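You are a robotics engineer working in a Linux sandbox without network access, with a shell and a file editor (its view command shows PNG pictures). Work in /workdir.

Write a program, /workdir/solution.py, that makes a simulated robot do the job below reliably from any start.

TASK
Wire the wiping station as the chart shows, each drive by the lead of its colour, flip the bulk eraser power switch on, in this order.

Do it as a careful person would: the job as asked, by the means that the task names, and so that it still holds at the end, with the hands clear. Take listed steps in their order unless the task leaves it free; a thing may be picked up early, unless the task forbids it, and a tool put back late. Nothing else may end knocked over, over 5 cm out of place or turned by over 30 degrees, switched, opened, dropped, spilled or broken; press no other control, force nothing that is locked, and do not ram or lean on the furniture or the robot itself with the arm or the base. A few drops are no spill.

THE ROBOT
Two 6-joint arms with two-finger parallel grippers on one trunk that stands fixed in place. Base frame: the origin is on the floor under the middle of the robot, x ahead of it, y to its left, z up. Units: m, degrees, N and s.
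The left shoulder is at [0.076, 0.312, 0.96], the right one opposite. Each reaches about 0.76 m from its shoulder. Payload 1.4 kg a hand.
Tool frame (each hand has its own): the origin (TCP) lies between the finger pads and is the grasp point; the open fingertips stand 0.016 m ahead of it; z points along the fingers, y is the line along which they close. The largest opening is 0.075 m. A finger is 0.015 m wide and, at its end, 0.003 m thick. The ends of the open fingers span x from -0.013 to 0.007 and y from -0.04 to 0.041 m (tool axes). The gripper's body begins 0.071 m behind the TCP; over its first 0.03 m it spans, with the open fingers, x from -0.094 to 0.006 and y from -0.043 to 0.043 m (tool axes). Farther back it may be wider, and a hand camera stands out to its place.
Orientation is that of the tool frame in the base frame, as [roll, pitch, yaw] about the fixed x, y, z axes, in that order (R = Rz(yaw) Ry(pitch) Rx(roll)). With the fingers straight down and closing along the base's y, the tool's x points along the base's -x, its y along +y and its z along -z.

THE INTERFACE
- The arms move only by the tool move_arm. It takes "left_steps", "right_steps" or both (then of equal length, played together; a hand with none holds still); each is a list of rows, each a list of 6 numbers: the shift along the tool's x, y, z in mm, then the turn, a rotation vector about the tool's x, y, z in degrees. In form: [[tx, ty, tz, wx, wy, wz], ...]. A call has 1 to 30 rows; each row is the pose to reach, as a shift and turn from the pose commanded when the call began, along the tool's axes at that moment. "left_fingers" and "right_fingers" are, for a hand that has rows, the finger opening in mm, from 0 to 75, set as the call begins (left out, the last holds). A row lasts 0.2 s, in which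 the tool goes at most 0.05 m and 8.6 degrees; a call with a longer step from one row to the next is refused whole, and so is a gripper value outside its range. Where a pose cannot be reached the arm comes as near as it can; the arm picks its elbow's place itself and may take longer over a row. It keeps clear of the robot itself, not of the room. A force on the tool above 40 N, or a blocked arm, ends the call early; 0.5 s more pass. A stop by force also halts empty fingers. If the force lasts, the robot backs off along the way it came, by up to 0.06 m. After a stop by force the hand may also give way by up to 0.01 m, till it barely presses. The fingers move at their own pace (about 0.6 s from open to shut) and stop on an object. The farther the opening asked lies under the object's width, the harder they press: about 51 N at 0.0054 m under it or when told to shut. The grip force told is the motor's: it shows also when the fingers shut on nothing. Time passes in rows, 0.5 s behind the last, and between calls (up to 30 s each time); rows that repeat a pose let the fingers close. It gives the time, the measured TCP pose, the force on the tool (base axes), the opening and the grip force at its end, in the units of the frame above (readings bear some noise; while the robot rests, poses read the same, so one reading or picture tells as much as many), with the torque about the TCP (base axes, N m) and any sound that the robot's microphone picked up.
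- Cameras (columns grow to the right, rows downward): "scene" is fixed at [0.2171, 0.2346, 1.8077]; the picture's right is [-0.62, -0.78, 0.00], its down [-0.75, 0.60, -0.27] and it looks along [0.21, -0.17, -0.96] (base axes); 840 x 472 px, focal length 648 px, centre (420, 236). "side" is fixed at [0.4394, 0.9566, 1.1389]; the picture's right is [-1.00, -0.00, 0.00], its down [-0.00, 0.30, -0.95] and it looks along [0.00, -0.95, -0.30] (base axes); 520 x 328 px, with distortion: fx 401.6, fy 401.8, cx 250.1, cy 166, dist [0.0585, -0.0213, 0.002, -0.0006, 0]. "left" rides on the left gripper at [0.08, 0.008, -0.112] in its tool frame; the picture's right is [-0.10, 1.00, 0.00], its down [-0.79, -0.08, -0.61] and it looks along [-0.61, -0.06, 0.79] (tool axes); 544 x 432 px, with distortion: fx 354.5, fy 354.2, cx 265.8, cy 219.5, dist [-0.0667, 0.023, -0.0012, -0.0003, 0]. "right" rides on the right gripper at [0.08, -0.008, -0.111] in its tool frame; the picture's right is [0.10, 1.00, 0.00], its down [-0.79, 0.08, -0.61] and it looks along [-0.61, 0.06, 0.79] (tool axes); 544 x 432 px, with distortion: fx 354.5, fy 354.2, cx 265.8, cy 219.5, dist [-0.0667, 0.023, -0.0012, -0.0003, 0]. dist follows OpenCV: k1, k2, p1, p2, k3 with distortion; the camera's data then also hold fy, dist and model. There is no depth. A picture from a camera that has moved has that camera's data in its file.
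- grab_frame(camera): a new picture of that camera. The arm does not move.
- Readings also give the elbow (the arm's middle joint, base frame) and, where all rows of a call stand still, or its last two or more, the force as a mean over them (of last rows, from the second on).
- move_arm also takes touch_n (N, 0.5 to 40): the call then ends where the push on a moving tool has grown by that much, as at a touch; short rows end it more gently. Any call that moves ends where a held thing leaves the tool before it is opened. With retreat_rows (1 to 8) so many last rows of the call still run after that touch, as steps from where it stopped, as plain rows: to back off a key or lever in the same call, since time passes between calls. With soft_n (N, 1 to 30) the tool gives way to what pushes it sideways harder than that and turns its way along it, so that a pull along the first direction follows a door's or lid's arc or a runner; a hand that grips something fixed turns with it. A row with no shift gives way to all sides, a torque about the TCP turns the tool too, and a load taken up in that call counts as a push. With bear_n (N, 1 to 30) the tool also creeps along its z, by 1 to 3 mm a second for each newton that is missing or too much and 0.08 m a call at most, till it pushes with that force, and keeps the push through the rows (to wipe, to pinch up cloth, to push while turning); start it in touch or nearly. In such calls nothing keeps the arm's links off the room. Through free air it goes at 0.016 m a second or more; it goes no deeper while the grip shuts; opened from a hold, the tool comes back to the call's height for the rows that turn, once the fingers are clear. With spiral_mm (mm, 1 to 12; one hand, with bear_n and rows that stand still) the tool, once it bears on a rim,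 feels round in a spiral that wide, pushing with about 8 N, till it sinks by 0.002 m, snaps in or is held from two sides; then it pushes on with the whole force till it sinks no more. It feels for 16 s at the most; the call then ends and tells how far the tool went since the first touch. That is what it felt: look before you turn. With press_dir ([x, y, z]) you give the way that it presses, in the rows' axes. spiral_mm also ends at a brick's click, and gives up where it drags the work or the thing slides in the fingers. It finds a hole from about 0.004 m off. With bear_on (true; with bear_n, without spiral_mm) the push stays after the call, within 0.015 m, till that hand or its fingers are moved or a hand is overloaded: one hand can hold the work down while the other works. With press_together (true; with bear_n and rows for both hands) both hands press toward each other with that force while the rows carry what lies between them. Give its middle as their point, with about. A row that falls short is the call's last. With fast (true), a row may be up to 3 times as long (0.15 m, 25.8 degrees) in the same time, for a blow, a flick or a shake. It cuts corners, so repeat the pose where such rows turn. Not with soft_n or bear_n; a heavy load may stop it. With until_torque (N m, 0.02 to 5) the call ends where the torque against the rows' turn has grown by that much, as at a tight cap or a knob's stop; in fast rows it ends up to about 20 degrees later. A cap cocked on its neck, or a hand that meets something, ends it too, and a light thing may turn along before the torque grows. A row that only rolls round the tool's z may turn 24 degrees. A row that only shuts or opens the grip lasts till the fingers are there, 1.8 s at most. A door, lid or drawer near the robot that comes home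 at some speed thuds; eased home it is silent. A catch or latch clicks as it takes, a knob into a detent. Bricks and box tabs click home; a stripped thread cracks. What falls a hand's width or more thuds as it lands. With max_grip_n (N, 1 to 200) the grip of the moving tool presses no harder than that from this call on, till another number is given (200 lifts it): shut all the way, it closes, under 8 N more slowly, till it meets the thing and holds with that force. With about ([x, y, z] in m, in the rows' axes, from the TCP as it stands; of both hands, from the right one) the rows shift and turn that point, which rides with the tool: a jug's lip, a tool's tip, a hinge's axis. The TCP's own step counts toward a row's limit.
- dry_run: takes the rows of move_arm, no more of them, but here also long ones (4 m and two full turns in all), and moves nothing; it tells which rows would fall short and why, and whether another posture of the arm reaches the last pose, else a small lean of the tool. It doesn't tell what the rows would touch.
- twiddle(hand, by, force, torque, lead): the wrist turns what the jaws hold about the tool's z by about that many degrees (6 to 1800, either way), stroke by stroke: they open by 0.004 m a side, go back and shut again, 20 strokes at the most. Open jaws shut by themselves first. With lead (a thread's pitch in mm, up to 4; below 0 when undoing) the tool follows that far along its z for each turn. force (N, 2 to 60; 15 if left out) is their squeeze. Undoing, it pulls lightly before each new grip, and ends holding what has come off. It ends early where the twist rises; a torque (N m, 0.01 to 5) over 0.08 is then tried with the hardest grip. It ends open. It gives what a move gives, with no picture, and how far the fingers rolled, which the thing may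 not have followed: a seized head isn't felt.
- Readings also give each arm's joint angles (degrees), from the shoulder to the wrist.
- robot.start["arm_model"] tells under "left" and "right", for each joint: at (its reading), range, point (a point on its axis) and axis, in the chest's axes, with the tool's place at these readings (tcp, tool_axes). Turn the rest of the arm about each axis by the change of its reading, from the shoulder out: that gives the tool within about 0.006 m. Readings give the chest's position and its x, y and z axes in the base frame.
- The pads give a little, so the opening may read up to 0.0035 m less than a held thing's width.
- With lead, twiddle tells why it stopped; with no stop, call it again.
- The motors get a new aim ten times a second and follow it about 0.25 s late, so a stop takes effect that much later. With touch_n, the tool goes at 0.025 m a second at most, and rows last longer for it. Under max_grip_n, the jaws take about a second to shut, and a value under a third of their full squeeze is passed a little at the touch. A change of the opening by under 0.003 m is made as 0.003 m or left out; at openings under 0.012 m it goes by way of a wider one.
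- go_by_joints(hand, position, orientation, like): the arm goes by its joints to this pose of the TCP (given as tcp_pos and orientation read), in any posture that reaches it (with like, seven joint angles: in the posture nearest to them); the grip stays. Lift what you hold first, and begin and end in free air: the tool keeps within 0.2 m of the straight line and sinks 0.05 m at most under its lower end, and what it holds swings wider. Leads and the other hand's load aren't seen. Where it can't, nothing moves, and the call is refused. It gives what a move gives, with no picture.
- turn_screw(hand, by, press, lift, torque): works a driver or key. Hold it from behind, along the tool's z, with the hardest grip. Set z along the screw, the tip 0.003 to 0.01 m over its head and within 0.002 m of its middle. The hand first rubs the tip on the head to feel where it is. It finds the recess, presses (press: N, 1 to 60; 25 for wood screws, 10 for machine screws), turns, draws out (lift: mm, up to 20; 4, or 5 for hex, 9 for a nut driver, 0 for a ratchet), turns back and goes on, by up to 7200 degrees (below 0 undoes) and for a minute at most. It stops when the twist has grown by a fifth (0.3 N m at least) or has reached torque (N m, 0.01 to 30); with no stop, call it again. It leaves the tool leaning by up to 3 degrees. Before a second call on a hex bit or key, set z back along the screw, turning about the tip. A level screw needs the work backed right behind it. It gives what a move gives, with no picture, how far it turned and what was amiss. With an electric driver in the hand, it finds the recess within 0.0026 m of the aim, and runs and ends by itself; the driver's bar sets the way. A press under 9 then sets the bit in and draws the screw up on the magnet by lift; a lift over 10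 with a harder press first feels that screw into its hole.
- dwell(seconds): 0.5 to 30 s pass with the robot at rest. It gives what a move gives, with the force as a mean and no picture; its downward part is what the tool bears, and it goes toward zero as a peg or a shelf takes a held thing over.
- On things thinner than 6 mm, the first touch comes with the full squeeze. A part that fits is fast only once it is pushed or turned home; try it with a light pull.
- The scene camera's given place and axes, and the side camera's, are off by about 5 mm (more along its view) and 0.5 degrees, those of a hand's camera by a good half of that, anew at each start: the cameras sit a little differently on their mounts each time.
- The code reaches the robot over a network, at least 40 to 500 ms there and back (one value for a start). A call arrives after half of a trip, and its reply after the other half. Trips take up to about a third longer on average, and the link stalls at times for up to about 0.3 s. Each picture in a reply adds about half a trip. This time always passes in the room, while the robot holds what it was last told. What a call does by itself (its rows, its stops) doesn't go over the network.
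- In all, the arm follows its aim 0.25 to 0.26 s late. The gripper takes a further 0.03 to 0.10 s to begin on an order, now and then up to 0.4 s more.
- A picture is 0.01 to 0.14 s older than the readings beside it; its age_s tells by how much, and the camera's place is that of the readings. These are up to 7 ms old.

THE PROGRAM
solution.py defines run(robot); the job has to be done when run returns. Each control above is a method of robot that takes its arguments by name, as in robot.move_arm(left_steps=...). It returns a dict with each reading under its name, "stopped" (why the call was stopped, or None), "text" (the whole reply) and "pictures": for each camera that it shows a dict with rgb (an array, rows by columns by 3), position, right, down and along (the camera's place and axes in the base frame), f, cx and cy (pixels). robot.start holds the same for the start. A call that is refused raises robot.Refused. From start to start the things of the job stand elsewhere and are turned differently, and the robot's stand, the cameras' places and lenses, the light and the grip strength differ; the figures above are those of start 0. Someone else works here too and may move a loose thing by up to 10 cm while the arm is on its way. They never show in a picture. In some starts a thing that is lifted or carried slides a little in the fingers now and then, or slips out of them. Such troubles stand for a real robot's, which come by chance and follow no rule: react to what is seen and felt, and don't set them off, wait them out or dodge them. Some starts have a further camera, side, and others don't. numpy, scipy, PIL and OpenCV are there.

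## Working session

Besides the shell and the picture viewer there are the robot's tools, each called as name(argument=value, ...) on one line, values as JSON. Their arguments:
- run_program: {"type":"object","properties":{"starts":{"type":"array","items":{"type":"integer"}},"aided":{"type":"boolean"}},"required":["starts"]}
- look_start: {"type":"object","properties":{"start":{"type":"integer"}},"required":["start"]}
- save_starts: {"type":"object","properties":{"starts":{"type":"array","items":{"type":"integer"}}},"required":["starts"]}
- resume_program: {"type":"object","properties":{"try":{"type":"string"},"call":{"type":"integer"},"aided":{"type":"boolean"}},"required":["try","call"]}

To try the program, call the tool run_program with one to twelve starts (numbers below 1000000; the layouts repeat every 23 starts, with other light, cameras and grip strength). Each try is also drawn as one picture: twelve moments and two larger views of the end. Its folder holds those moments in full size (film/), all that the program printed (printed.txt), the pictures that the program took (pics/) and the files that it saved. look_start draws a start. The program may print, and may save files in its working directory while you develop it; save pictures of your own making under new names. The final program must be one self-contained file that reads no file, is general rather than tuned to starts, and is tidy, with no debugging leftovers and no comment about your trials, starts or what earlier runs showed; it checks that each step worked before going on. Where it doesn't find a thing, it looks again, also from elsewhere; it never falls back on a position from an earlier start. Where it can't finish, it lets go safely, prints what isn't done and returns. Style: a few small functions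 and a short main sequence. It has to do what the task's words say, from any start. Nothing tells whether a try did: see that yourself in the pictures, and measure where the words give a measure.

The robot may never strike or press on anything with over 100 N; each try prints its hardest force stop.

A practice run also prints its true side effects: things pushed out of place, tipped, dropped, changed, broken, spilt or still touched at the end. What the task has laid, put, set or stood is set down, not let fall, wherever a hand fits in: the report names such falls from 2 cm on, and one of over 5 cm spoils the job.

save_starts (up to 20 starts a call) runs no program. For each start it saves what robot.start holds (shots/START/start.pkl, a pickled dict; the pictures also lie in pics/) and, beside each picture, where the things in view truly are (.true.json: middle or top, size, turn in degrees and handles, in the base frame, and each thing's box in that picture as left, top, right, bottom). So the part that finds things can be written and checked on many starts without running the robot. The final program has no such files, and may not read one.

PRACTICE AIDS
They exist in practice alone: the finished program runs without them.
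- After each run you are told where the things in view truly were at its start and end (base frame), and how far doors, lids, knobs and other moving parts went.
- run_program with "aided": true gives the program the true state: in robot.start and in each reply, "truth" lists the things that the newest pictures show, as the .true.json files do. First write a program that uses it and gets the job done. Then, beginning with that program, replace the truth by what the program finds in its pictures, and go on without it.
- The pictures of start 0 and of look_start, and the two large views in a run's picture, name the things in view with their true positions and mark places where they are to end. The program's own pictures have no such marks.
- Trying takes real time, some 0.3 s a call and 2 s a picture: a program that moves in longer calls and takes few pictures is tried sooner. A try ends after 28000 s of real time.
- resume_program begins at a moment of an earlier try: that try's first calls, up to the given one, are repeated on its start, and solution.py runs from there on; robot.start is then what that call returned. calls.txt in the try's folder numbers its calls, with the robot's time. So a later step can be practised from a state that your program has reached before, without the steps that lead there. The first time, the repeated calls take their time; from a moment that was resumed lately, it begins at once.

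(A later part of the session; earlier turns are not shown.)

run_program(starts=[48,52,51,22,15,3,54,31,57,34,8,11])

```text
start 48: the program ran to its end; ended at 401 s after 287 calls; force stops 23, the hardest at 40 N; side effects: none; picture: runs/029_start48/film.png
truly, at the start (base frame, m): red drive lead middle [0.711, 0.342, 0.743]; red drive plug middle [0.643, 0.261, 0.745], turned 154.0 degrees; red drive plug middle [0.688, 0.238, 0.745], turned 154.0 degrees; yellow drive lead middle [0.331, 0.212, 0.742]; yellow drive plug middle [0.351, 0.109, 0.745], turned -155.0 degrees; yellow drive plug middle [0.396, 0.129, 0.745], turned -155.0 degrees; green drive lead middle [0.464, 0.334, 0.743]; green drive plug middle [0.488, 0.231, 0.745], turned -153.0 degrees; green drive plug middle [0.533, 0.253, 0.745], turned -153.0 degrees; blue drive lead middle [0.483, -0.321, 0.744]; blue drive plug middle [0.457, -0.218, 0.745], turned 1.0 degrees; blue drive plug middle [0.507, -0.218, 0.745], turned 0.0 degrees; white drive lead middle [0.367, -0.188, 0.743]; white drive plug middle [0.337, -0.087, 0.745], turned 2.0 degrees; white drive plug middle [0.387, -0.085, 0.745], turned 2.0 degrees; orange drive lead middle [0.462, -0.248, 0.743]
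truly, at the end (base frame, m): red drive lead middle [0.734, 0.303, 0.743]; red drive plug middle [0.626, 0.295, 0.745], turned 117.0 degrees; red drive plug middle [0.673, 0.202, 0.745], turned 138.0 degrees; yellow drive lead middle [0.331, 0.212, 0.742]; yellow drive plug middle [0.351, 0.109, 0.745], turned -155.0 degrees; yellow drive plug middle [0.396, 0.129, 0.745], turned -155.0 degrees; green drive lead middle [0.464, 0.334, 0.743]; green drive plug middle [0.488, 0.231, 0.745], turned -153.0 degrees; green drive plug middle [0.533, 0.253, 0.745], turned -153.0 degrees; blue drive lead middle [0.483, -0.321, 0.744]; blue drive plug middle [0.457, -0.218, 0.745], turned 1.0 degrees; blue drive plug middle [0.507, -0.218, 0.745], turned 0.0 degrees; white drive lead middle [0.367, -0.188, 0.743]; white drive plug middle [0.337, -0.087, 0.745], turned 2.0 degrees; white drive plug middle [0.387, -0.085, 0.745], turned 2.0 degrees; orange drive lead middle [0.462, -0.248, 0.743]

start 52: the program ran to its end; ended at 400 s after 245 calls; force stops 0; side effects: wiping red lead is still touched; picture: runs/029_start52/film.png
truly, at the start (base frame, m): red drive lead middle [0.655, 0.339, 0.743]; red drive plug middle [0.641, 0.235, 0.745], turned -174.0 degrees; red drive plug middle [0.691, 0.24, 0.745], turned -174.0 degrees; yellow drive lead middle [0.398, 0.319, 0.743]; yellow drive plug middle [0.369, 0.217, 0.745], turned 178.0 degrees; yellow drive plug middle [0.419, 0.215, 0.745], turned 178.0 degrees; green drive lead middle [0.491, 0.382, 0.743]; green drive plug middle [0.501, 0.277, 0.745], turned -161.0 degrees; green drive plug middle [0.548, 0.294, 0.745], turned -161.0 degrees; blue drive lead middle [0.637, -0.227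, 0.743]; blue drive plug middle [0.639, -0.122, 0.745], turned -15.0 degrees; blue drive plug middle [0.687, -0.134, 0.745], turned -15.0 degrees; white drive lead middle [0.398, -0.263, 0.743]; white drive plug middle [0.392, -0.158, 0.745], turned -11.0 degrees; white drive plug middle [0.441, -0.167, 0.745], turned -11.0 degrees; orange drive lead middle [0.486, -0.271, 0.743]
truly, at the end (base frame, m): red drive lead middle [0.659, 0.355, 0.767]; red drive plug middle [0.576, 0.292, 0.755], turned 159.0 degrees; red drive plug middle [0.691, 0.238, 0.745], turned -178.0 degrees; yellow drive lead middle [0.398, 0.319, 0.743]; yellow drive plug middle [0.369, 0.217, 0.745], turned 178.0 degrees; yellow drive plug middle [0.419, 0.215, 0.745], turned 178.0 degrees; green drive lead middle [0.491, 0.382, 0.743]; green drive plug middle [0.501, 0.277, 0.745], turned -161.0 degrees; green drive plug middle [0.546, 0.293, 0.745], turned -165.0 degrees; blue drive lead middle [0.637, -0.227, 0.743]; blue drive plug middle [0.639, -0.122, 0.745], turned -15.0 degrees; blue drive plug middle [0.687, -0.134, 0.745], turned -15.0 degrees; white drive lead middle [0.398, -0.263, 0.743]; white drive plug middle [0.392, -0.158, 0.745], turned -11.0 degrees; white drive plug middle [0.441, -0.167, 0.745], turned -11.0 degrees; orange drive lead middle [0.486, -0.271, 0.743]

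start 51: the program ran to its end; ended at 402 s after 298 calls; force stops 0; side effects: none; picture: runs/029_start51/film.png
truly, at the start (base frame, m): red drive lead middle [0.634, 0.377, 0.743]; red drive plug middle [0.621, 0.272, 0.745], turned -173.0 degrees; red drive plug middle [0.671, 0.278, 0.745], turned -173.0 degrees; yellow drive lead middle [0.418, 0.391, 0.743]; yellow drive plug middle [0.368, 0.298, 0.745], turned 165.0 degrees; yellow drive plug middle [0.416, 0.286, 0.745], turned 165.0 degrees; green drive lead middle [0.501, 0.372, 0.743]; green drive plug middle [0.475, 0.269, 0.745], turned 179.0 degrees; green drive plug middle [0.525, 0.269, 0.745], turned 179.0 degrees; blue drive lead middle [0.6, -0.276, 0.743]; blue drive plug middle [0.572, -0.174, 0.745], turned 2.0 degrees; blue drive plug middle [0.622, -0.173, 0.745], turned 2.0 degrees; white drive lead middle [0.403, -0.28, 0.743]; white drive plug middle [0.392, -0.175, 0.745], turned -8.0 degrees; white drive plug middle [0.442, -0.181, 0.745], turned -8.0 degrees; orange drive lead middle [0.521, -0.275, 0.743]
truly, at the end (base frame, m): red drive lead middle [0.644, 0.395, 0.743]; red drive plug middle [0.554, 0.324, 0.745], turned 145.0 degrees; red drive plug middle [0.671, 0.278, 0.745], turned -175.0 degrees; yellow drive lead middle [0.418, 0.391, 0.743]; yellow drive plug middle [0.368, 0.298, 0.745], turned 165.0 degrees; yellow drive plug middle [0.416, 0.286, 0.745], turned 165.0 degrees; green drive lead middle [0.501, 0.372, 0.743]; green drive plug middle [0.475, 0.269, 0.745], turned 179.0 degrees; green drive plug middle [0.525, 0.269, 0.745], turned 179.0 degrees; blue drive lead middle [0.6, -0.276, 0.743]; blue drive plug middle [0.572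, -0.174, 0.745], turned 2.0 degrees; blue drive plug middle [0.622, -0.173, 0.745], turned 2.0 degrees; white drive lead middle [0.403, -0.28, 0.743]; white drive plug middle [0.392, -0.175, 0.745], turned -8.0 degrees; white drive plug middle [0.442, -0.181, 0.745], turned -8.0 degrees; orange drive lead middle [0.521, -0.275, 0.743]

start 22: the program ran to its end; ended at 401 s after 262 calls; force stops 0; side effects: none; picture: runs/029_start22/film.png
truly, at the start (base frame, m): red drive lead middle [0.699, 0.335, 0.744]; red drive plug middle [0.648, 0.248, 0.745], turned 155.0 degrees; red drive plug middle [0.694, 0.227, 0.745], turned 155.0 degrees; yellow drive lead middle [0.382, 0.357, 0.743]; yellow drive plug middle [0.348, 0.257, 0.745], turned 175.0 degrees; yellow drive plug middle [0.398, 0.252, 0.745], turned 175.0 degrees; green drive lead middle [0.548, 0.359, 0.743]; green drive plug middle [0.502, 0.264, 0.745], turned 168.0 degrees; green drive plug middle [0.551, 0.253, 0.745], turned 168.0 degrees; blue drive lead middle [0.673, -0.23, 0.743]; blue drive plug middle [0.629, -0.134, 0.745], turned 11.0 degrees; blue drive plug middle [0.678, -0.125, 0.745], turned 11.0 degrees; white drive lead middle [0.415, -0.263, 0.743]; white drive plug middle [0.385, -0.162, 0.745], turned 2.0 degrees; white drive plug middle [0.435, -0.16, 0.745], turned 2.0 degrees; orange drive lead middle [0.573, -0.21, 0.743]
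truly, at the end (base frame, m): red drive lead middle [0.558, 0.424, 0.753]; red drive plug middle [0.57, 0.565, 0.75], turned -122.0 degrees; red drive plug middle [0.65, 0.315, 0.745], turned 60.0 degrees; yellow drive lead middle [0.382, 0.357, 0.743]; yellow drive plug middle [0.348, 0.257, 0.745], turned 175.0 degrees; yellow drive plug middle [0.398, 0.252, 0.745], turned 175.0 degrees; green drive lead middle [0.537, 0.355, 0.743]; green drive plug middle [0.5, 0.257, 0.745], turned 174.0 degrees; green drive plug middle [0.541, 0.25, 0.745], turned 167.0 degrees; blue drive lead middle [0.673, -0.23, 0.743]; blue drive plug middle [0.629, -0.134, 0.745], turned 11.0 degrees; blue drive plug middle [0.678, -0.125, 0.745], turned 11.0 degrees; white drive lead middle [0.415, -0.263, 0.743]; white drive plug middle [0.385, -0.162, 0.745], turned 2.0 degrees; white drive plug middle [0.435, -0.16, 0.745], turned 2.0 degrees; orange drive lead middle [0.573, -0.21, 0.743]

start 15: the program ran to its end; ended at 401 s after 296 calls; force stops 0; side effects: none; picture: runs/029_start15/film.png
truly, at the start (base frame, m): red drive lead middle [0.651, 0.306, 0.743]; red drive plug middle [0.688, 0.207, 0.745], turned -146.0 degrees; red drive plug middle [0.729, 0.235, 0.745], turned -146.0 degrees; yellow drive lead middle [0.35, 0.355, 0.743]; yellow drive plug middle [0.35, 0.249, 0.745], turned -167.0 degrees; yellow drive plug middle [0.398, 0.261, 0.745], turned -167.0 degrees; green drive lead middle [0.432, 0.321, 0.743]; green drive plug middle [0.458, 0.219, 0.745], turned -152.0 degrees; green drive plug middle [0.502, 0.242, 0.745], turned -152.0 degrees; blue drive lead middle [0.63, -0.263, 0.743]; blue drive plug middle [0.621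, -0.158, 0.745], turned -9.0 degrees; blue drive plug middle [0.67, -0.166, 0.745], turned -9.0 degrees; white drive lead middle [0.37, -0.282, 0.743]; white drive plug middle [0.359, -0.177, 0.745], turned -8.0 degrees; white drive plug middle [0.408, -0.184, 0.745], turned -8.0 degrees; orange drive lead middle [0.496, -0.249, 0.743]
truly, at the end (base frame, m): red drive lead middle [0.651, 0.306, 0.743]; red drive plug middle [0.688, 0.207, 0.745], turned -146.0 degrees; red drive plug middle [0.729, 0.235, 0.745], turned -146.0 degrees; yellow drive lead middle [0.35, 0.355, 0.743]; yellow drive plug middle [0.35, 0.249, 0.745], turned -167.0 degrees; yellow drive plug middle [0.398, 0.261, 0.745], turned -167.0 degrees; green drive lead middle [0.432, 0.321, 0.743]; green drive plug middle [0.458, 0.219, 0.745], turned -152.0 degrees; green drive plug middle [0.502, 0.242, 0.745], turned -152.0 degrees; blue drive lead middle [0.625, -0.267, 0.743]; blue drive plug middle [0.572, -0.169, 0.745], turned 13.0 degrees; blue drive plug middle [0.67, -0.164, 0.745], turned -8.0 degrees; white drive lead middle [0.37, -0.282, 0.743]; white drive plug middle [0.359, -0.177, 0.745], turned -8.0 degrees; white drive plug middle [0.408, -0.184, 0.745], turned -8.0 degrees; orange drive lead middle [0.496, -0.249, 0.743]

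start 3: the program ran to its end; ended at 401 s after 274 calls; force stops 0; side effects: none; picture: runs/029_start3/film.png
truly, at the start (base frame, m): red drive lead middle [0.568, 0.417, 0.743]; red drive plug middle [0.542, 0.315, 0.745], turned 180.0 degrees; red drive plug middle [0.592, 0.314, 0.745], turned 180.0 degrees; yellow drive lead middle [0.393, 0.347, 0.744]; yellow drive plug middle [0.346, 0.25, 0.745], turned 165.0 degrees; yellow drive plug middle [0.397, 0.244, 0.745], turned 165.0 degrees; green drive lead middle [0.447, 0.4, 0.743]; green drive plug middle [0.451, 0.301, 0.746], turned -159.0 degrees; green drive plug middle [0.499, 0.303, 0.745], turned -163.0 degrees; blue drive lead middle [0.659, -0.221, 0.743]; blue drive plug middle [0.586, -0.144, 0.745], turned 30.0 degrees; blue drive plug middle [0.629, -0.119, 0.745], turned 30.0 degrees; white drive lead middle [0.385, -0.27, 0.743]; white drive plug middle [0.351, -0.17, 0.745], turned 5.0 degrees; white drive plug middle [0.401, -0.166, 0.745], turned 5.0 degrees; orange drive lead middle [0.492, -0.229, 0.743]
truly, at the end (base frame, m): red drive lead middle [0.568, 0.417, 0.743]; red drive plug middle [0.542, 0.315, 0.745], turned 180.0 degrees; red drive plug middle [0.592, 0.314, 0.745], turned 180.0 degrees; yellow drive lead middle [0.393, 0.347, 0.744]; yellow drive plug middle [0.346, 0.25, 0.745], turned 165.0 degrees; yellow drive plug middle [0.397, 0.244, 0.745], turned 165.0 degrees; green drive lead middle [0.447, 0.4, 0.743]; green drive plug middle [0.451, 0.301, 0.746], turned -159.0 degrees; green drive plug middle [0.499, 0.303, 0.745], turned -163.0 degrees; blue drive lead middle [0.662, -0.236, 0.743]; blue drive plug middle [0.545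, -0.229, 0.745], turned 71.0 degrees; blue drive plug middle [0.629, -0.119, 0.745], turned 27.0 degrees; white drive lead middle [0.385, -0.27, 0.743]; white drive plug middle [0.351, -0.17, 0.745], turned 5.0 degrees; white drive plug middle [0.401, -0.166, 0.745], turned 5.0 degrees; orange drive lead middle [0.489, -0.229, 0.743]

start 54: the program ran to its end; ended at 400 s after 186 calls; force stops 0; side effects: wiping green lead is still touched; picture: runs/029_start54/film.png
truly, at the start (base frame, m): red drive lead middle [0.612, 0.388, 0.743]; red drive plug middle [0.59, 0.284, 0.745], turned -178.0 degrees; red drive plug middle [0.64, 0.286, 0.745], turned -178.0 degrees; yellow drive lead middle [0.372, 0.386, 0.743]; yellow drive plug middle [0.391, 0.283, 0.745], turned -156.0 degrees; yellow drive plug middle [0.436, 0.303, 0.745], turned -156.0 degrees; green drive lead middle [0.485, 0.353, 0.743]; green drive plug middle [0.49, 0.247, 0.745], turned -164.0 degrees; green drive plug middle [0.538, 0.261, 0.745], turned -164.0 degrees; blue drive lead middle [0.637, -0.307, 0.743]; blue drive plug middle [0.579, -0.219, 0.745], turned 19.0 degrees; blue drive plug middle [0.626, -0.202, 0.745], turned 19.0 degrees; white drive lead middle [0.408, -0.255, 0.744]; white drive plug middle [0.379, -0.154, 0.745], turned 7.0 degrees; white drive plug middle [0.415, -0.153, 0.745], turned 8.0 degrees; orange drive lead middle [0.466, -0.243, 0.744]
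truly, at the end (base frame, m): red drive lead middle [0.612, 0.388, 0.743]; red drive plug middle [0.59, 0.284, 0.745], turned -178.0 degrees; red drive plug middle [0.64, 0.286, 0.745], turned -178.0 degrees; yellow drive lead middle [0.372, 0.387, 0.743]; yellow drive plug middle [0.391, 0.283, 0.745], turned -156.0 degrees; yellow drive plug middle [0.438, 0.304, 0.745], turned -155.0 degrees; green drive lead middle [0.404, 0.031, 1.062]; green drive plug middle [0.395, 0.041, 0.886], turned -71.0 degrees; green drive plug middle [0.369, 0.027, 1.11], turned 29.0 degrees; blue drive lead middle [0.637, -0.307, 0.743]; blue drive plug middle [0.579, -0.219, 0.745], turned 19.0 degrees; blue drive plug middle [0.626, -0.202, 0.745], turned 19.0 degrees; white drive lead middle [0.506, 0.278, 0.744]; white drive plug middle [0.456, 0.393, 0.745], turned -128.0 degrees; white drive plug middle [0.428, 0.274, 0.752], turned -173.0 degrees; orange drive lead middle [0.497, -0.208, 0.762]

start 31: the program ran to its end; ended at 387 s after 204 calls; force stops 0; side effects: none; picture: runs/029_start31/film.png
truly, at the start (base frame, m): red drive lead middle [0.612, 0.388, 0.743]; red drive plug middle [0.59, 0.284, 0.745], turned -178.0 degrees; red drive plug middle [0.64, 0.286, 0.745], turned -178.0 degrees; yellow drive lead middle [0.372, 0.386, 0.743]; yellow drive plug middle [0.391, 0.283, 0.745], turned -156.0 degrees; yellow drive plug middle [0.436, 0.303, 0.745], turned -156.0 degrees; green drive lead middle [0.485, 0.353, 0.743]; green drive plug middle [0.49, 0.247, 0.745], turned -164.0 degrees; green drive plug middle [0.538, 0.261, 0.745], turned -164.0 degrees; blue drive lead middle [0.637, -0.307, 0.743]; blue drive plug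 middle [0.579, -0.219, 0.745], turned 19.0 degrees; blue drive plug middle [0.626, -0.202, 0.745], turned 19.0 degrees; white drive lead middle [0.408, -0.256, 0.744]; white drive plug middle [0.379, -0.155, 0.745], turned 7.0 degrees; white drive plug middle [0.415, -0.153, 0.745], turned 8.0 degrees; orange drive lead middle [0.466, -0.243, 0.744]
truly, at the end (base frame, m): red drive lead middle [0.612, 0.388, 0.743]; red drive plug middle [0.59, 0.284, 0.745], turned -178.0 degrees; red drive plug middle [0.64, 0.286, 0.745], turned -178.0 degrees; yellow drive lead middle [0.372, 0.386, 0.743]; yellow drive plug middle [0.39, 0.282, 0.745], turned -153.0 degrees; yellow drive plug middle [0.446, 0.307, 0.745], turned -149.0 degrees; green drive lead middle [0.542, -0.218, 0.749]; green drive plug middle [0.493, -0.184, 0.751], turned -106.0 degrees; green drive plug middle [0.464, -0.221, 0.747], turned 45.0 degrees; blue drive lead middle [0.637, -0.307, 0.743]; blue drive plug middle [0.579, -0.219, 0.745], turned 19.0 degrees; blue drive plug middle [0.626, -0.202, 0.745], turned 19.0 degrees; white drive lead middle [0.448, 0.361, 0.751]; white drive plug middle [0.403, 0.321, 0.746], turned 102.0 degrees; white drive plug middle [0.413, 0.304, 0.751], turned 116.0 degrees; orange drive lead middle [0.516, -0.209, 0.744]

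start 57: the program ran to its end; ended at 400 s after 206 calls; force stops 0; side effects: wiping green lead is still touched; picture: runs/029_start57/film.png
truly, at the start (base frame, m): red drive lead middle [0.686, 0.324, 0.743]; red drive plug middle [0.607, 0.254, 0.745], turned 145.0 degrees; red drive plug middle [0.648, 0.226, 0.745], turned 145.0 degrees; yellow drive lead middle [0.422, 0.319, 0.743]; yellow drive plug middle [0.352, 0.24, 0.745], turned 152.0 degrees; yellow drive plug middle [0.396, 0.217, 0.745], turned 152.0 degrees; green drive lead middle [0.532, 0.337, 0.743]; green drive plug middle [0.508, 0.234, 0.745], turned -180.0 degrees; green drive plug middle [0.558, 0.234, 0.745], turned -180.0 degrees; blue drive lead middle [0.599, -0.313, 0.743]; blue drive plug middle [0.583, -0.215, 0.746], turned -7.0 degrees; blue drive plug middle [0.621, -0.208, 0.745], turned 0.0 degrees; white drive lead middle [0.371, -0.287, 0.743]; white drive plug middle [0.377, -0.182, 0.745], turned -17.0 degrees; white drive plug middle [0.425, -0.197, 0.745], turned -17.0 degrees; orange drive lead middle [0.543, -0.294, 0.744]
truly, at the end (base frame, m): red drive lead middle [0.686, 0.324, 0.743]; red drive plug middle [0.607, 0.254, 0.745], turned 145.0 degrees; red drive plug middle [0.648, 0.226, 0.745], turned 145.0 degrees; yellow drive lead middle [0.42, 0.32, 0.743]; yellow drive plug middle [0.352, 0.24, 0.745], turned 159.0 degrees; yellow drive plug middle [0.396, 0.217, 0.745], turned 152.0 degrees; green drive lead middle [0.401, 0.026, 1.058]; green drive plug middle [0.392, 0.036, 0.884], turned -76.0 degrees; green drive plug middle [0.355, 0.027, 1.108], turned 48.0 degrees; blue drive lead middle [0.487, -0.229, 0.778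]; blue drive plug middle [0.373, -0.254, 0.745], turned -55.0 degrees; blue drive plug middle [0.605, -0.21, 0.745], turned -66.0 degrees; white drive lead middle [0.371, -0.287, 0.743]; white drive plug middle [0.377, -0.182, 0.745], turned -17.0 degrees; white drive plug middle [0.425, -0.197, 0.745], turned -17.0 degrees; orange drive lead middle [0.41, 0.329, 0.748]

start 34: the program ran to its end; ended at 400 s after 204 calls; force stops 0; side effects: wiping green lead a is still touched; picture: runs/029_start34/film.png
truly, at the start (base frame, m): red drive lead middle [0.686, 0.324, 0.743]; red drive plug middle [0.607, 0.254, 0.745], turned 145.0 degrees; red drive plug middle [0.648, 0.226, 0.745], turned 145.0 degrees; yellow drive lead middle [0.422, 0.319, 0.743]; yellow drive plug middle [0.352, 0.24, 0.745], turned 152.0 degrees; yellow drive plug middle [0.396, 0.217, 0.745], turned 152.0 degrees; green drive lead middle [0.532, 0.337, 0.743]; green drive plug middle [0.508, 0.234, 0.745], turned -180.0 degrees; green drive plug middle [0.558, 0.234, 0.745], turned -180.0 degrees; blue drive lead middle [0.599, -0.313, 0.743]; blue drive plug middle [0.583, -0.215, 0.746], turned -7.0 degrees; blue drive plug middle [0.621, -0.208, 0.745], turned 0.0 degrees; white drive lead middle [0.371, -0.287, 0.743]; white drive plug middle [0.377, -0.182, 0.745], turned -17.0 degrees; white drive plug middle [0.425, -0.197, 0.745], turned -17.0 degrees; orange drive lead middle [0.543, -0.294, 0.744]
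truly, at the end (base frame, m): red drive lead middle [0.686, 0.324, 0.743]; red drive plug middle [0.607, 0.254, 0.745], turned 145.0 degrees; red drive plug middle [0.648, 0.226, 0.745], turned 145.0 degrees; yellow drive lead middle [0.422, 0.319, 0.743]; yellow drive plug middle [0.352, 0.24, 0.745], turned 152.0 degrees; yellow drive plug middle [0.396, 0.216, 0.745], turned 152.0 degrees; green drive lead middle [0.383, -0.009, 1.008]; green drive plug middle [0.383, -0.018, 1.13], turned 107.0 degrees; green drive plug middle [0.388, -0.004, 0.824], turned 63.0 degrees; blue drive lead middle [0.486, -0.227, 0.779]; blue drive plug middle [0.375, -0.251, 0.745], turned -54.0 degrees; blue drive plug middle [0.603, -0.21, 0.745], turned -67.0 degrees; white drive lead middle [0.371, -0.287, 0.743]; white drive plug middle [0.377, -0.182, 0.745], turned -17.0 degrees; white drive plug middle [0.425, -0.197, 0.745], turned -17.0 degrees; orange drive lead middle [0.504, 0.378, 0.75]

start 8: the program ran to its end; ended at 401 s after 197 calls; force stops 0; side effects: wiping green lead is still touched; picture: runs/029_start8/film.png
truly, at the start (base frame, m): red drive lead middle [0.612, 0.388, 0.743]; red drive plug middle [0.59, 0.284, 0.745], turned -178.0 degrees; red drive plug middle [0.64, 0.286, 0.745], turned -178.0 degrees; yellow drive lead middle [0.372, 0.386, 0.743]; yellow drive plug middle [0.391, 0.283, 0.745], turned -156.0 degrees; yellow drive plug middle [0.436, 0.303, 0.745], turned -156.0 degrees; green drive lead middle [0.485, 0.353, 0.743]; green drive plug middle [0.49, 0.247, 0.745], turned -164.0 degrees; green drive plug middle [0.538, 0.261, 0.745], turned -164.0 degrees; blue drive lead middle [0.637, -0.307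, 0.743]; blue drive plug middle [0.579, -0.219, 0.745], turned 19.0 degrees; blue drive plug middle [0.626, -0.202, 0.745], turned 19.0 degrees; white drive lead middle [0.408, -0.256, 0.744]; white drive plug middle [0.379, -0.155, 0.745], turned 7.0 degrees; white drive plug middle [0.415, -0.153, 0.745], turned 8.0 degrees; orange drive lead middle [0.466, -0.243, 0.744]
truly, at the end (base frame, m): red drive lead middle [0.612, 0.388, 0.743]; red drive plug middle [0.59, 0.284, 0.745], turned -178.0 degrees; red drive plug middle [0.64, 0.286, 0.745], turned -178.0 degrees; yellow drive lead middle [0.369, 0.395, 0.743]; yellow drive plug middle [0.391, 0.283, 0.745], turned -156.0 degrees; yellow drive plug middle [0.467, 0.345, 0.745], turned -135.0 degrees; green drive lead middle [0.525, -0.201, 0.756]; green drive plug middle [0.476, -0.171, 0.762], turned -58.0 degrees; green drive plug middle [0.442, -0.23, 0.747], turned 57.0 degrees; blue drive lead middle [0.637, -0.307, 0.743]; blue drive plug middle [0.579, -0.219, 0.745], turned 19.0 degrees; blue drive plug middle [0.626, -0.202, 0.745], turned 19.0 degrees; white drive lead middle [0.353, 0.346, 0.746]; white drive plug middle [0.419, 0.371, 0.747], turned 136.0 degrees; white drive plug middle [0.409, 0.342, 0.752], turned -80.0 degrees; orange drive lead middle [0.484, -0.192, 0.744]

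start 11: the program ran to its end; ended at 401 s after 217 calls; force stops 0; side effects: wiping green lead is still touched; picture: runs/029_start11/film.png
truly, at the start (base frame, m): red drive lead middle [0.686, 0.324, 0.743]; red drive plug middle [0.607, 0.254, 0.745], turned 145.0 degrees; red drive plug middle [0.648, 0.226, 0.745], turned 145.0 degrees; yellow drive lead middle [0.422, 0.319, 0.743]; yellow drive plug middle [0.352, 0.24, 0.745], turned 152.0 degrees; yellow drive plug middle [0.396, 0.217, 0.745], turned 152.0 degrees; green drive lead middle [0.532, 0.337, 0.743]; green drive plug middle [0.508, 0.234, 0.745], turned -180.0 degrees; green drive plug middle [0.558, 0.234, 0.745], turned -180.0 degrees; blue drive lead middle [0.599, -0.313, 0.743]; blue drive plug middle [0.583, -0.215, 0.746], turned -7.0 degrees; blue drive plug middle [0.621, -0.208, 0.745], turned 0.0 degrees; white drive lead middle [0.371, -0.287, 0.743]; white drive plug middle [0.377, -0.182, 0.745], turned -17.0 degrees; white drive plug middle [0.425, -0.197, 0.745], turned -17.0 degrees; orange drive lead middle [0.543, -0.294, 0.744]
truly, at the end (base frame, m): red drive lead middle [0.686, 0.324, 0.743]; red drive plug middle [0.607, 0.254, 0.745], turned 145.0 degrees; red drive plug middle [0.648, 0.226, 0.745], turned 145.0 degrees; yellow drive lead middle [0.421, 0.32, 0.743]; yellow drive plug middle [0.352, 0.24, 0.745], turned 153.0 degrees; yellow drive plug middle [0.396, 0.217, 0.745], turned 153.0 degrees; green drive lead middle [0.496, 0.4, 0.812]; green drive plug middle [0.444, 0.324, 0.753], turned -54.0 degrees; green drive plug middle [0.539, 0.31, 0.831], turned -3.0 degrees; blue drive lead middle [0.488, -0.226, 0.778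]; blue drive plug middle [0.374, -0.252, 0.745], turned -54.0 degrees; blue drive plug middle [0.607, -0.205, 0.745], turned -65.0 degrees; white drive lead middle [0.371, -0.287, 0.743]; white drive plug middle [0.377, -0.182, 0.745], turned -17.0 degrees; white drive plug middle [0.425, -0.197, 0.745], turned -17.0 degrees; orange drive lead middle [0.384, 0.275, 0.754]
```

```bash
cd /workdir; cat > tmp/p29.py <<'E'
import re,glob,numpy as np,collections
R=[]
for n in (48,52,51,22,15,3):
    cur=None
    for l in open(f'runs/029_start{n}/log.txt'):
        if l.startswith('VAR'): cur=dict(n=n,v=int(l.split()[1]),w=None,ev=0,pre='',post=''); R.append(cur)
        if not cur: continue
        if l.startswith('plan'):
            m=re.match(r'plan (\w+) (\w+) \[(.*?)\] (\S+) (\S+) \[(.*?)\]',l); cur['p']=m[3].split()[:2]; cur['h'],cur['lean']=map(float,m[6].split()[1:]); cur['way']=m[4][:5]
        if l.startswith('EVENT'): cur['ev']+=1
        if l.startswith('PRE'): cur['pre']=l[4:].strip()
        if l.startswith('POST'): cur['post']=l[5:].strip()
        if l.startswith('  pinched'): cur['w']=round(float(l.split()[1])*1000,1)
for v in range(5):
    for le in (20,30,40): print(v,le,[r['w'] for r in R if r['v']==v and r['lean']==le],'ev',sum(r['ev'] for r in R if r['v']==v and r['lean']==le))
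for r in R:
    if r['w'] is not None and r['w']<1.3: print(r)
E
python3 tmp/p29.py | cut -c1-230; python3 tmp/sum.py runs/029_start{54,31,8,57,34,11}; for n in 54 31 8 57 34 11; do echo $n $(grep -E "cross|COMB|CAUGHT|^plan" runs/029_start$n/log.txt | sed -E 's/.*cross \[[^]]*\] \S+ \[ *(\S+) +(\S+).*/(\1,\2)/; s/CAUGHT (\S+).*/C\1/; s/COMB.*/COMB/; s/plan \w+ (\w+).*/|\1/'); done
```

```text
0 20 [0.6, None] ev 0
0 30 [None, 1.5, 1.3, 0.0, 1.1, 1.1, 0.0, 2.3, 0.0, 1.4, 1.4, 1.1, 1.6] ev 2
0 40 [0.9, 0.0, 1.4, 1.6] ev 0
1 20 [None] ev 0
1 30 [None, 1.7, 0.6, 1.3, 1.1, 1.3, 1.1, 0.0, 2.3, 1.2, 1.2, 1.2, 1.6, 1.2] ev 1
1 40 [0.0, 1.1, 1.2, 0.0] ev 0
2 20 [2.9, 2.7] ev 0
2 30 [0.0, 7.4, 2.6, 2.6, 0.0, 0.0, 2.6, 0.0, 2.9, 1.9, 2.4, 2.9] ev 7
2 40 [2.7, 0.0, 2.7, 1.7, 2.7] ev 0
3 20 [1.9, 1.9] ev 0
3 30 [1.3, None, 0.6, 1.3, 0.9, 1.8, 1.5, 2.3, 1.4, 1.2, 1.4, 1.5, None] ev 6
3 40 [1.3, 0.8, 0.0, 1.4, 1.0] ev 0
4 20 [1.9, 1.9] ev 0
4 30 [None, 0.9, None, 0.6, 1.3, 0.0, 1.3, 1.5, 1.9, 1.2, 1.4, 1.4, 1.1] ev 7
4 40 [1.5, 1.1, 1.2, 0.6] ev 0
{'n': 48, 'v': 2, 'w': 0.0, 'ev': 2, 'pre': '28.6 roll 0.2 lag 0.0501', 'post': '0.0175 28.7 roll -1.4 lag 0.0529 tip 0.7397', 'p': ['0.6541', '0.3258'], 'h': 29.7, 'lean': 30.0, 'way': '0.050'}
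{'n': 48, 'v': 4, 'w': 0.9, 'ev': 6, 'pre': '30.5 roll 0.3 lag 0.0374', 'post': '0.0239 31.1 roll 0.8 lag 0.0042 tip 0.7368', 'p': ['0.6523', '0.3254'], 'h': 35.0, 'lean': 30.0, 'way': '0.056'}
{'n': 48, 'v': 3, 'w': 0.8, 'ev': 0, 'pre': '38.8 roll 0.3 lag 0.0809', 'post': '0.0009 38.1 roll 0.6 lag 0.0842 tip 0.7343', 'p': ['0.6532', '0.3318'], 'h': 36.0, 'lean': 40.0, 'way': '0.078'}
{'n': 48, 'v': 0, 'w': 0.9, 'ev': 0, 'pre': '40.6 roll 0.3 lag 0.0525', 'post': '0.0011 42.2 roll 0.2 lag 0.0559 tip 0.737', 'p': ['0.6578', '0.3423'], 'h': 30.5, 'lean': 40.0, 'way': '0.082'}
{'n': 48, 'v': 1, 'w': 0.0, 'ev': 0, 'pre': '38.6 roll 0.4 lag 0.0537', 'post': '0.0008 38.4 roll 0.4 lag 0.0572 tip 0.7379', 'p': ['0.6598', '0.3402'], 'h': 31.4, 'lean': 40.0, 'way': '0.080'}
{'n': 52, 'v': 3, 'w': 0.6, 'ev': 0, 'pre': '28.3 roll 0.7 lag 0.0608', 'post': '0.0013 28.0 roll 0.7 lag 0.0644 tip 0.7348', 'p': ['0.6044', '0.3473'], 'h': 55.5, 'lean': 30.0, 'way': '0.082'}
{'n': 52, 'v': 4, 'w': 0.6, 'ev': 0, 'pre': '29.0 roll 0.5 lag 0.0198', 'post': '0.001 29.1 roll 0.6 lag 0.0235 tip 0.738', 'p': ['0.5977', '0.3531'], 'h': 59.2, 'lean': 30.0, 'way': '0.078'}
{'n': 52, 'v': 1, 'w': 0.6, 'ev': 0, 'pre': '28.7 roll 0.6 lag 0.0367', 'post': '0.001 28.6 roll 0.6 lag 0.0404 tip 0.7364', 'p': ['0.6027', '0.3601'], 'h': 59.2, 'lean': 30.0, 'way': '0.078'}
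{'n': 52, 'v': 0, 'w': 0.0, 'ev': 0, 'pre': '30.3 roll -0.3 lag 0.0386', 'post': '0.0 31.1 roll 0.5 lag 0.0419 tip 0.7365', 'p': ['0.6073', '0.3744'], 'h': 53.2, 'lean': 30.0, 'way': '0.080'}
{'n': 52, 'v': 0, 'w': 0.6, 'ev': 0, 'pre': '20.5 roll -1.2 lag 0.0351', 'post': '0.001 20.6 roll 0.5 lag 0.0382 tip 0.7363', 'p': ['0.604', '0.3726'], 'h': 54.0, 'lean': 20.0, 'way': '0.078'}
{'n': 51, 'v': 1, 'w': 1.1, 'ev': 0, 'pre': '28.9 roll 0.7 lag 0.0355', 'post': '0.0011 28.9 roll 0.6 lag 0.0392 tip 0.7377', 'p': ['0.5992', '0.3835'], 'h': 80.4, 'lean': 30.0, 'way': '0.094'}
{'n': 51, 'v': 2, 'w': 0.0, 'ev': 0, 'pre': '28.8 roll 0.8 lag 0.0342', 'post': '0.0235 28.7 roll 0.7 lag 0.0372 tip 0.7378', 'p': ['0.5921', '0.3705'], 'h': 78.9, 'lean': 30.0, 'way': '0.082'}
{'n': 51, 'v': 3, 'w': 0.9, 'ev': 0, 'pre': '28.6 roll 0.8 lag 0.0578', 'post': '0.0013 28.4 roll 0.7 lag 0.0617 tip 0.7358', 'p': ['0.5973', '0.3685'], 'h': 81.7, 'lean': 30.0, 'way': '0.078'}
{'n': 51, 'v': 4, 'w': 0.0, 'ev': 0, 'pre': '29.1 roll 1.3 lag 0.0189', 'post': '0.0 29.2 roll 0.6 lag 0.0225 tip 0.739', 'p': ['0.5893', '0.3715'], 'h': 80.8, 'lean': 30.0, 'way': '0.082'}
{'n': 51, 'v': 0, 'w': 1.1, 'ev': 0, 'pre': '29.9 roll -0.9 lag 0.0338', 'post': '0.0011 30.1 roll 0.5 lag 0.037 tip 0.7377', 'p': ['0.5783', '0.3705'], 'h': 81.7, 'lean': 30.0, 'way': '0.080'}
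{'n': 51, 'v': 2, 'w': 0.0, 'ev': 0, 'pre': '28.9 roll 1.0 lag 0.034', 'post': '0.0262 28.8 roll 0.7 lag 0.0375 tip 0.7376', 'p': ['0.5811', '0.3715'], 'h': 79.1, 'lean': 30.0, 'way': '0.076'}
{'n': 51, 'v': 0, 'w': 1.1, 'ev': 0, 'pre': '29.9 roll -0.9 lag 0.034', 'post': '0.0013 30.4 roll 0.7 lag 0.0369 tip 0.7376', 'p': ['0.5726', '0.3817'], 'h': 72.3, 'lean': 30.0, 'way': '0.080'}
{'n': 51, 'v': 1, 'w': 1.1, 'ev': 0, 'pre': '38.7 roll 0.9 lag 0.0373', 'post': '0.0011 38.5 roll 0.8 lag 0.0407 tip 0.7375', 'p': ['0.5766', '0.3812'], 'h': 70.2, 'lean': 40.0, 'way': '0.078'}
{'n': 51, 'v': 2, 'w': 0.0, 'ev': 0, 'pre': '38.7 roll 0.8 lag 0.038', 'post': '0.0246 38.7 roll 0.9 lag 0.0416 tip 0.7376', 'p': ['0.5794', '0.3873'], 'h': 68.6, 'lean': 40.0, 'way': '0.080'}
{'n': 51, 'v': 3, 'w': 0.0, 'ev': 0, 'pre': '38.4 roll 0.9 lag 0.0618', 'post': '0.0 38.0 roll 1.0 lag 0.0655 tip 0.7357', 'p': ['0.5788', '0.3905'], 'h': 64.0, 'lean': 40.0, 'way': '0.082'}
{'n': 51, 'v': 4, 'w': 1.1, 'ev': 0, 'pre': '38.8 roll 0.5 lag 0.0225', 'post': '0.0011 38.8 roll 0.9 lag 0.026 tip 0.7389', 'p': ['0.5813', '0.3958'], 'h': 59.5, 'lean': 40.0, 'way': '0.082'}
{'n': 51, 'v': 0, 'w': 0.0, 'ev': 0, 'pre': '41.5 roll 0.5 lag 0.0399', 'post': '0.0002 42.2 roll 0.8 lag 0.0434 tip 0.7374', 'p': ['0.5822', '0.3979'], 'h': 58.1, 'lean': 40.0, 'way': '0.078'}
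{'n': 51, 'v': 1, 'w': 1.1, 'ev': 0, 'pre': '28.6 roll 0.6 lag 0.0375', 'post': '0.0011 28.6 roll 1.0 lag 0.0415 tip 0.7376', 'p': ['0.5923', '0.3973'], 'h': 53.9, 'lean': 30.0, 'way': '0.078'}
{'n': 22, 'v': 0, 'w': 0.0, 'ev': 0, 'pre': '31.4 roll -0.9 lag 0.0422', 'post': '0.0 31.8 roll 0.3 lag 0.0453 tip 0.7367', 'p': ['0.6293', '0.3574'], 'h': 53.4, 'lean': 30.0, 'way': '0.080'}
{'n': 22, 'v': 1, 'w': 0.0, 'ev': 0, 'pre': '29.6 roll 0.0 lag 0.0278', 'post': '0.0 29.5 roll 0.4 lag 0.0288 tip 0.7376', 'p': ['0.4376', '0.462'], 'h': -13.2, 'lean': 30.0, 'way': 'None'}
{'n': 22, 'v': 2, 'w': 0.0, 'ev': 0, 'pre': '28.7 roll -0.4 lag 0.0322', 'post': '0.0 28.6 roll 0.3 lag 0.0357 tip 0.7369', 'p': ['0.5065', '0.4583'], 'h': -3.2, 'lean': 30.0, 'way': 'None'}
{'n': 15, 'v': 0, 'w': 0.0, 'ev': 0, 'pre': '29.6 roll 1.5 lag 0.0362', 'post': '0.0005 30.1 roll -0.3 lag 0.0392 tip 0.7356', 'p': ['0.601', '-0.2459'], 'h': -63.5, 'lean': 30.0, 'way': '0.082'}
{'n': 15, 'v': 1, 'w': 1.2, 'ev': 0, 'pre': '28.8 roll -0.9 lag 0.037', 'post': '0.0014 28.6 roll -0.5 lag 0.0405 tip 0.7357', 'p': ['0.6019', '-0.244'], 'h': -62.3, 'lean': 30.0, 'way': '0.078'}
{'n': 15, 'v': 4, 'w': 1.2, 'ev': 0, 'pre': '29.2 roll -0.5 lag 0.019', 'post': '0.0012 29.2 roll -0.3 lag 0.0226 tip 0.7366', 'p': ['0.5924', '-0.2437'], 'h': -69.6, 'lean': 30.0, 'way': '0.078'}
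{'n': 15, 'v': 1, 'w': 1.2, 'ev': 0, 'pre': '28.8 roll -1.1 lag 0.0358', 'post': '0.0014 28.7 roll -0.5 lag 0.0392 tip 0.7356', 'p': ['0.5994', '-0.2458'], 'h': -68.8, 'lean': 30.0, 'way': '0.076'}
{'n': 15, 'v': 3, 'w': 1.2, 'ev': 0, 'pre': '28.7 roll -0.6 lag 0.0568', 'post': '0.0014 28.4 roll -0.5 lag 0.0606 tip 0.7342', 'p': ['0.5883', '-0.2488'], 'h': -68.6, 'lean': 30.0, 'way': '0.080'}
{'n': 15, 'v': 1, 'w': 1.2, 'ev': 0, 'pre': '38.6 roll -0.3 lag 0.0377', 'post': '0.0012 38.3 roll -0.5 lag 0.0416 tip 0.7361', 'p': ['0.5978', '-0.2501'], 'h': -72.5, 'lean': 40.0, 'way': '0.078'}
{'n': 15, 'v': 4, 'w': 1.2, 'ev': 0, 'pre': '38.9 roll -0.4 lag 0.0204', 'post': '0.0012 39.0 roll -0.3 lag 0.0242 tip 0.7369', 'p': ['0.5913', '-0.2443'], 'h': -68.2, 'lean': 40.0, 'way': '0.080'}
{'n': 15, 'v': 1, 'w': 1.2, 'ev': 0, 'pre': '28.8 roll -0.8 lag 0.0351', 'post': '0.0012 28.7 roll -0.4 lag 0.0389 tip 0.7359', 'p': ['0.5966', '-0.2547'], 'h': -72.1, 'lean': 30.0, 'way': '0.082'}
{'n': 3, 'v': 0, 'w': 1.1, 'ev': 0, 'pre': '30.7 roll 0.4 lag 0.0394', 'post': '0.0013 31.2 roll -0.5 lag 0.0428 tip 0.7363', 'p': ['0.6121', '-0.2395'], 'h': -49.6, 'lean': 30.0, 'way': '0.078'}
{'n': 3, 'v': 4, 'w': 1.1, 'ev': 0, 'pre': '28.8 roll -0.9 lag 0.0213', 'post': '0.0013 29.0 roll -0.7 lag 0.0248 tip 0.737', 'p': ['0.6056', '-0.251'], 'h': -41.2, 'lean': 30.0, 'way': '0.080'}
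{'n': 3, 'v': 1, 'w': 1.2, 'ev': 0, 'pre': '28.5 roll -0.7 lag 0.0388', 'post': '0.0014 28.6 roll -0.8 lag 0.0425 tip 0.736', 'p': ['0.6034', '-0.2542'], 'h': -37.6, 'lean': 30.0, 'way': '0.080'}
{'n': 3, 'v': 3, 'w': 1.0, 'ev': 0, 'pre': '38.1 roll -0.9 lag 0.0699', 'post': '0.0013 38.2 roll -0.9 lag 0.0738 tip 0.734', 'p': ['0.6019', '-0.2612'], 'h': -31.8, 'lean': 40.0, 'way': '0.080'}
{'n': 3, 'v': 4, 'w': 0.6, 'ev': 0, 'pre': '39.1 roll -0.6 lag 0.0243', 'post': '0.0008 39.1 roll -0.7 lag 0.028 tip 0.7372', 'p': ['0.5987', '-0.2614'], 'h': -29.9, 'lean': 40.0, 'way': '0.078'}
{'n': 3, 'v': 1, 'w': 0.0, 'ev': 0, 'pre': '38.2 roll -0.7 lag 0.0444', 'post': '0.0004 38.2 roll -0.8 lag 0.048 tip 0.7358', 'p': ['0.6026', '-0.2626'], 'h': -27.8, 'lean': 40.0, 'way': '0.080'}
029_start54 t400 
  #28 t37 whi/r p2.0 [4]C16.0 [6]C16.4 LAY#75 
  #81 t163 ora/r p1.6 LAY#93 
  #99 t198 gre/l p2.0 [4]EVENT#126:126 comb stopped in row 1 (right hand): the held thing left  P [6]C0.0 [4]REFUSED#166:go_by_joints catch it found no way there; nothing moved C0.0 REFUSED#170:go_by_joints catch it found no way there; nothing moved [4]REFUSED#180:go_by_joints catch it found no way there; nothing moved C0.0 CAPPED#183
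029_start31 t387 
  #28 t32 whi/r p1.8 [6]C16.0 C16.2 [4]C16.0 C16.0 LAY#103 
  #109 t193 ora/r p2.0 LAY#117 
  #123 t215 gre/l p2.0 [4]C16.0 C16.0 [8]C16.0 C16.4 LAY#201
029_start8 t400 
  #28 t36 whi/r p2.2 [4]C16.0 [4]C16.1 C16.1 LAY#94 
  #100 t186 ora/r p1.9 LAY#108 
  #114 t210 gre/l p1.9 EVENT#126:126 hand_over None thud, thud [4]C16.1 C16.0 P P [8]C16.2 LAY#195 CAPPED#197
029_start57 t400 
  #28 t38 ora/r p2.0 [2]C16.0 [2]C16.0 C16.1 LAY#66 
  #72 t134 blu/r p2.0 LAY#80 
  #86 t160 gre/l* EVENT#96:96 pinch stopped in row 4 (left hand): the held thing left t p0.0 
  #104 t192 gre/l* p3.5 
  #121 t223 gre/l* p0.0 
  #138 t254 gre/l* p2.1 LAY#149 
  #167 t308 gre/l p1.8 P [6]CAPPED#206
029_start34 t400 
  #28 t33 ora/r p2.1 [4]C16.2 [6]C16.2 C16.2 LAY#98 
  #104 t190 blu/r p1.8 LAY#112 
  #118 t213 gre/l* p2.1 LAY#126 
  #133 t239 gre/l p1.8 P [8]C16.2 C16.2 P [4]CAPPED#204
029_start11 t401 
  #28 t39 ora/r p2.0 [4]C16.0 [4]C16.0 C16.0 LAY#94 
  #100 t192 blu/r p2.0 LAY#108 
  #114 t218 gre/l EVENT#124:124 pinch stopped in row 4 (left hand): the held thing left  p0.0 
  #132 t249 gre/l p3.0 
  #149 t280 gre/l p5.5 
  #166 t310 gre/l* p2.2 LAY#174 
  #192 t356 gre/l p0.0 
  #209 t387 gre/l p2.0 CAPPED#217
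54 |white (-3.,2.) (-3.,-1.) C0.016 (7.,-1.) (7.,-0.) (8.,-3.) C0.0164 |orange |green (-3.,14.) (4.,0.) COMB (3.,2.) (3.,3.) (3.,1.) C0.0 (3.,2.) (2.,2.) C0.0 (2.,2.) (3.,2.) C0.0
31 |white (-3.,-1.) COMB (-2.,-0.) (-2.,-1.) C0.016 C0.0162 (9.,-0.) COMB (9.,-3.) C0.016 C0.016 |orange |green (3.,1.) COMB (3.,1.) C0.016 C0.016 (-21.,8.) (-22.,7.) COMB (-13.,6.) (-13.,7.) C0.016 C0.0164
8 |white (-3.,-1.) COMB (-2.,-1.) C0.016 (11.,-3.) COMB (8.,-3.) C0.0161 C0.0161 |orange |green (4.,1.) COMB (3.,1.) C0.0161 C0.016 (-26.,16.) (-25.,18.) COMB (-16.,12.) (-16.,12.) C0.0162
57 |orange (-4.,-1.) C0.016 (7.,-2.) C0.016 C0.0161 |blue |green |green |green |green |green (14.,3.) (11.,9.) COMB (9.,11.)
34 |orange (-3.,-2.) COMB (-3.,-1.) C0.0162 (7.,-1.) (8.,-2.) COMB (7.,-3.) C0.0162 C0.0162 |blue |green |green (-2.,2.) (-4.,-1.) (-5.,-2.) COMB (-3.,-2.) C0.0162 C0.0162 (-14.,1.) (-14.,2.) COMB
11 |orange (-3.,-1.) COMB (-2.,-1.) C0.016 (8.,-3.) COMB (7.,-2.) C0.016 C0.016 |blue |green |green |green |green |green |green
```

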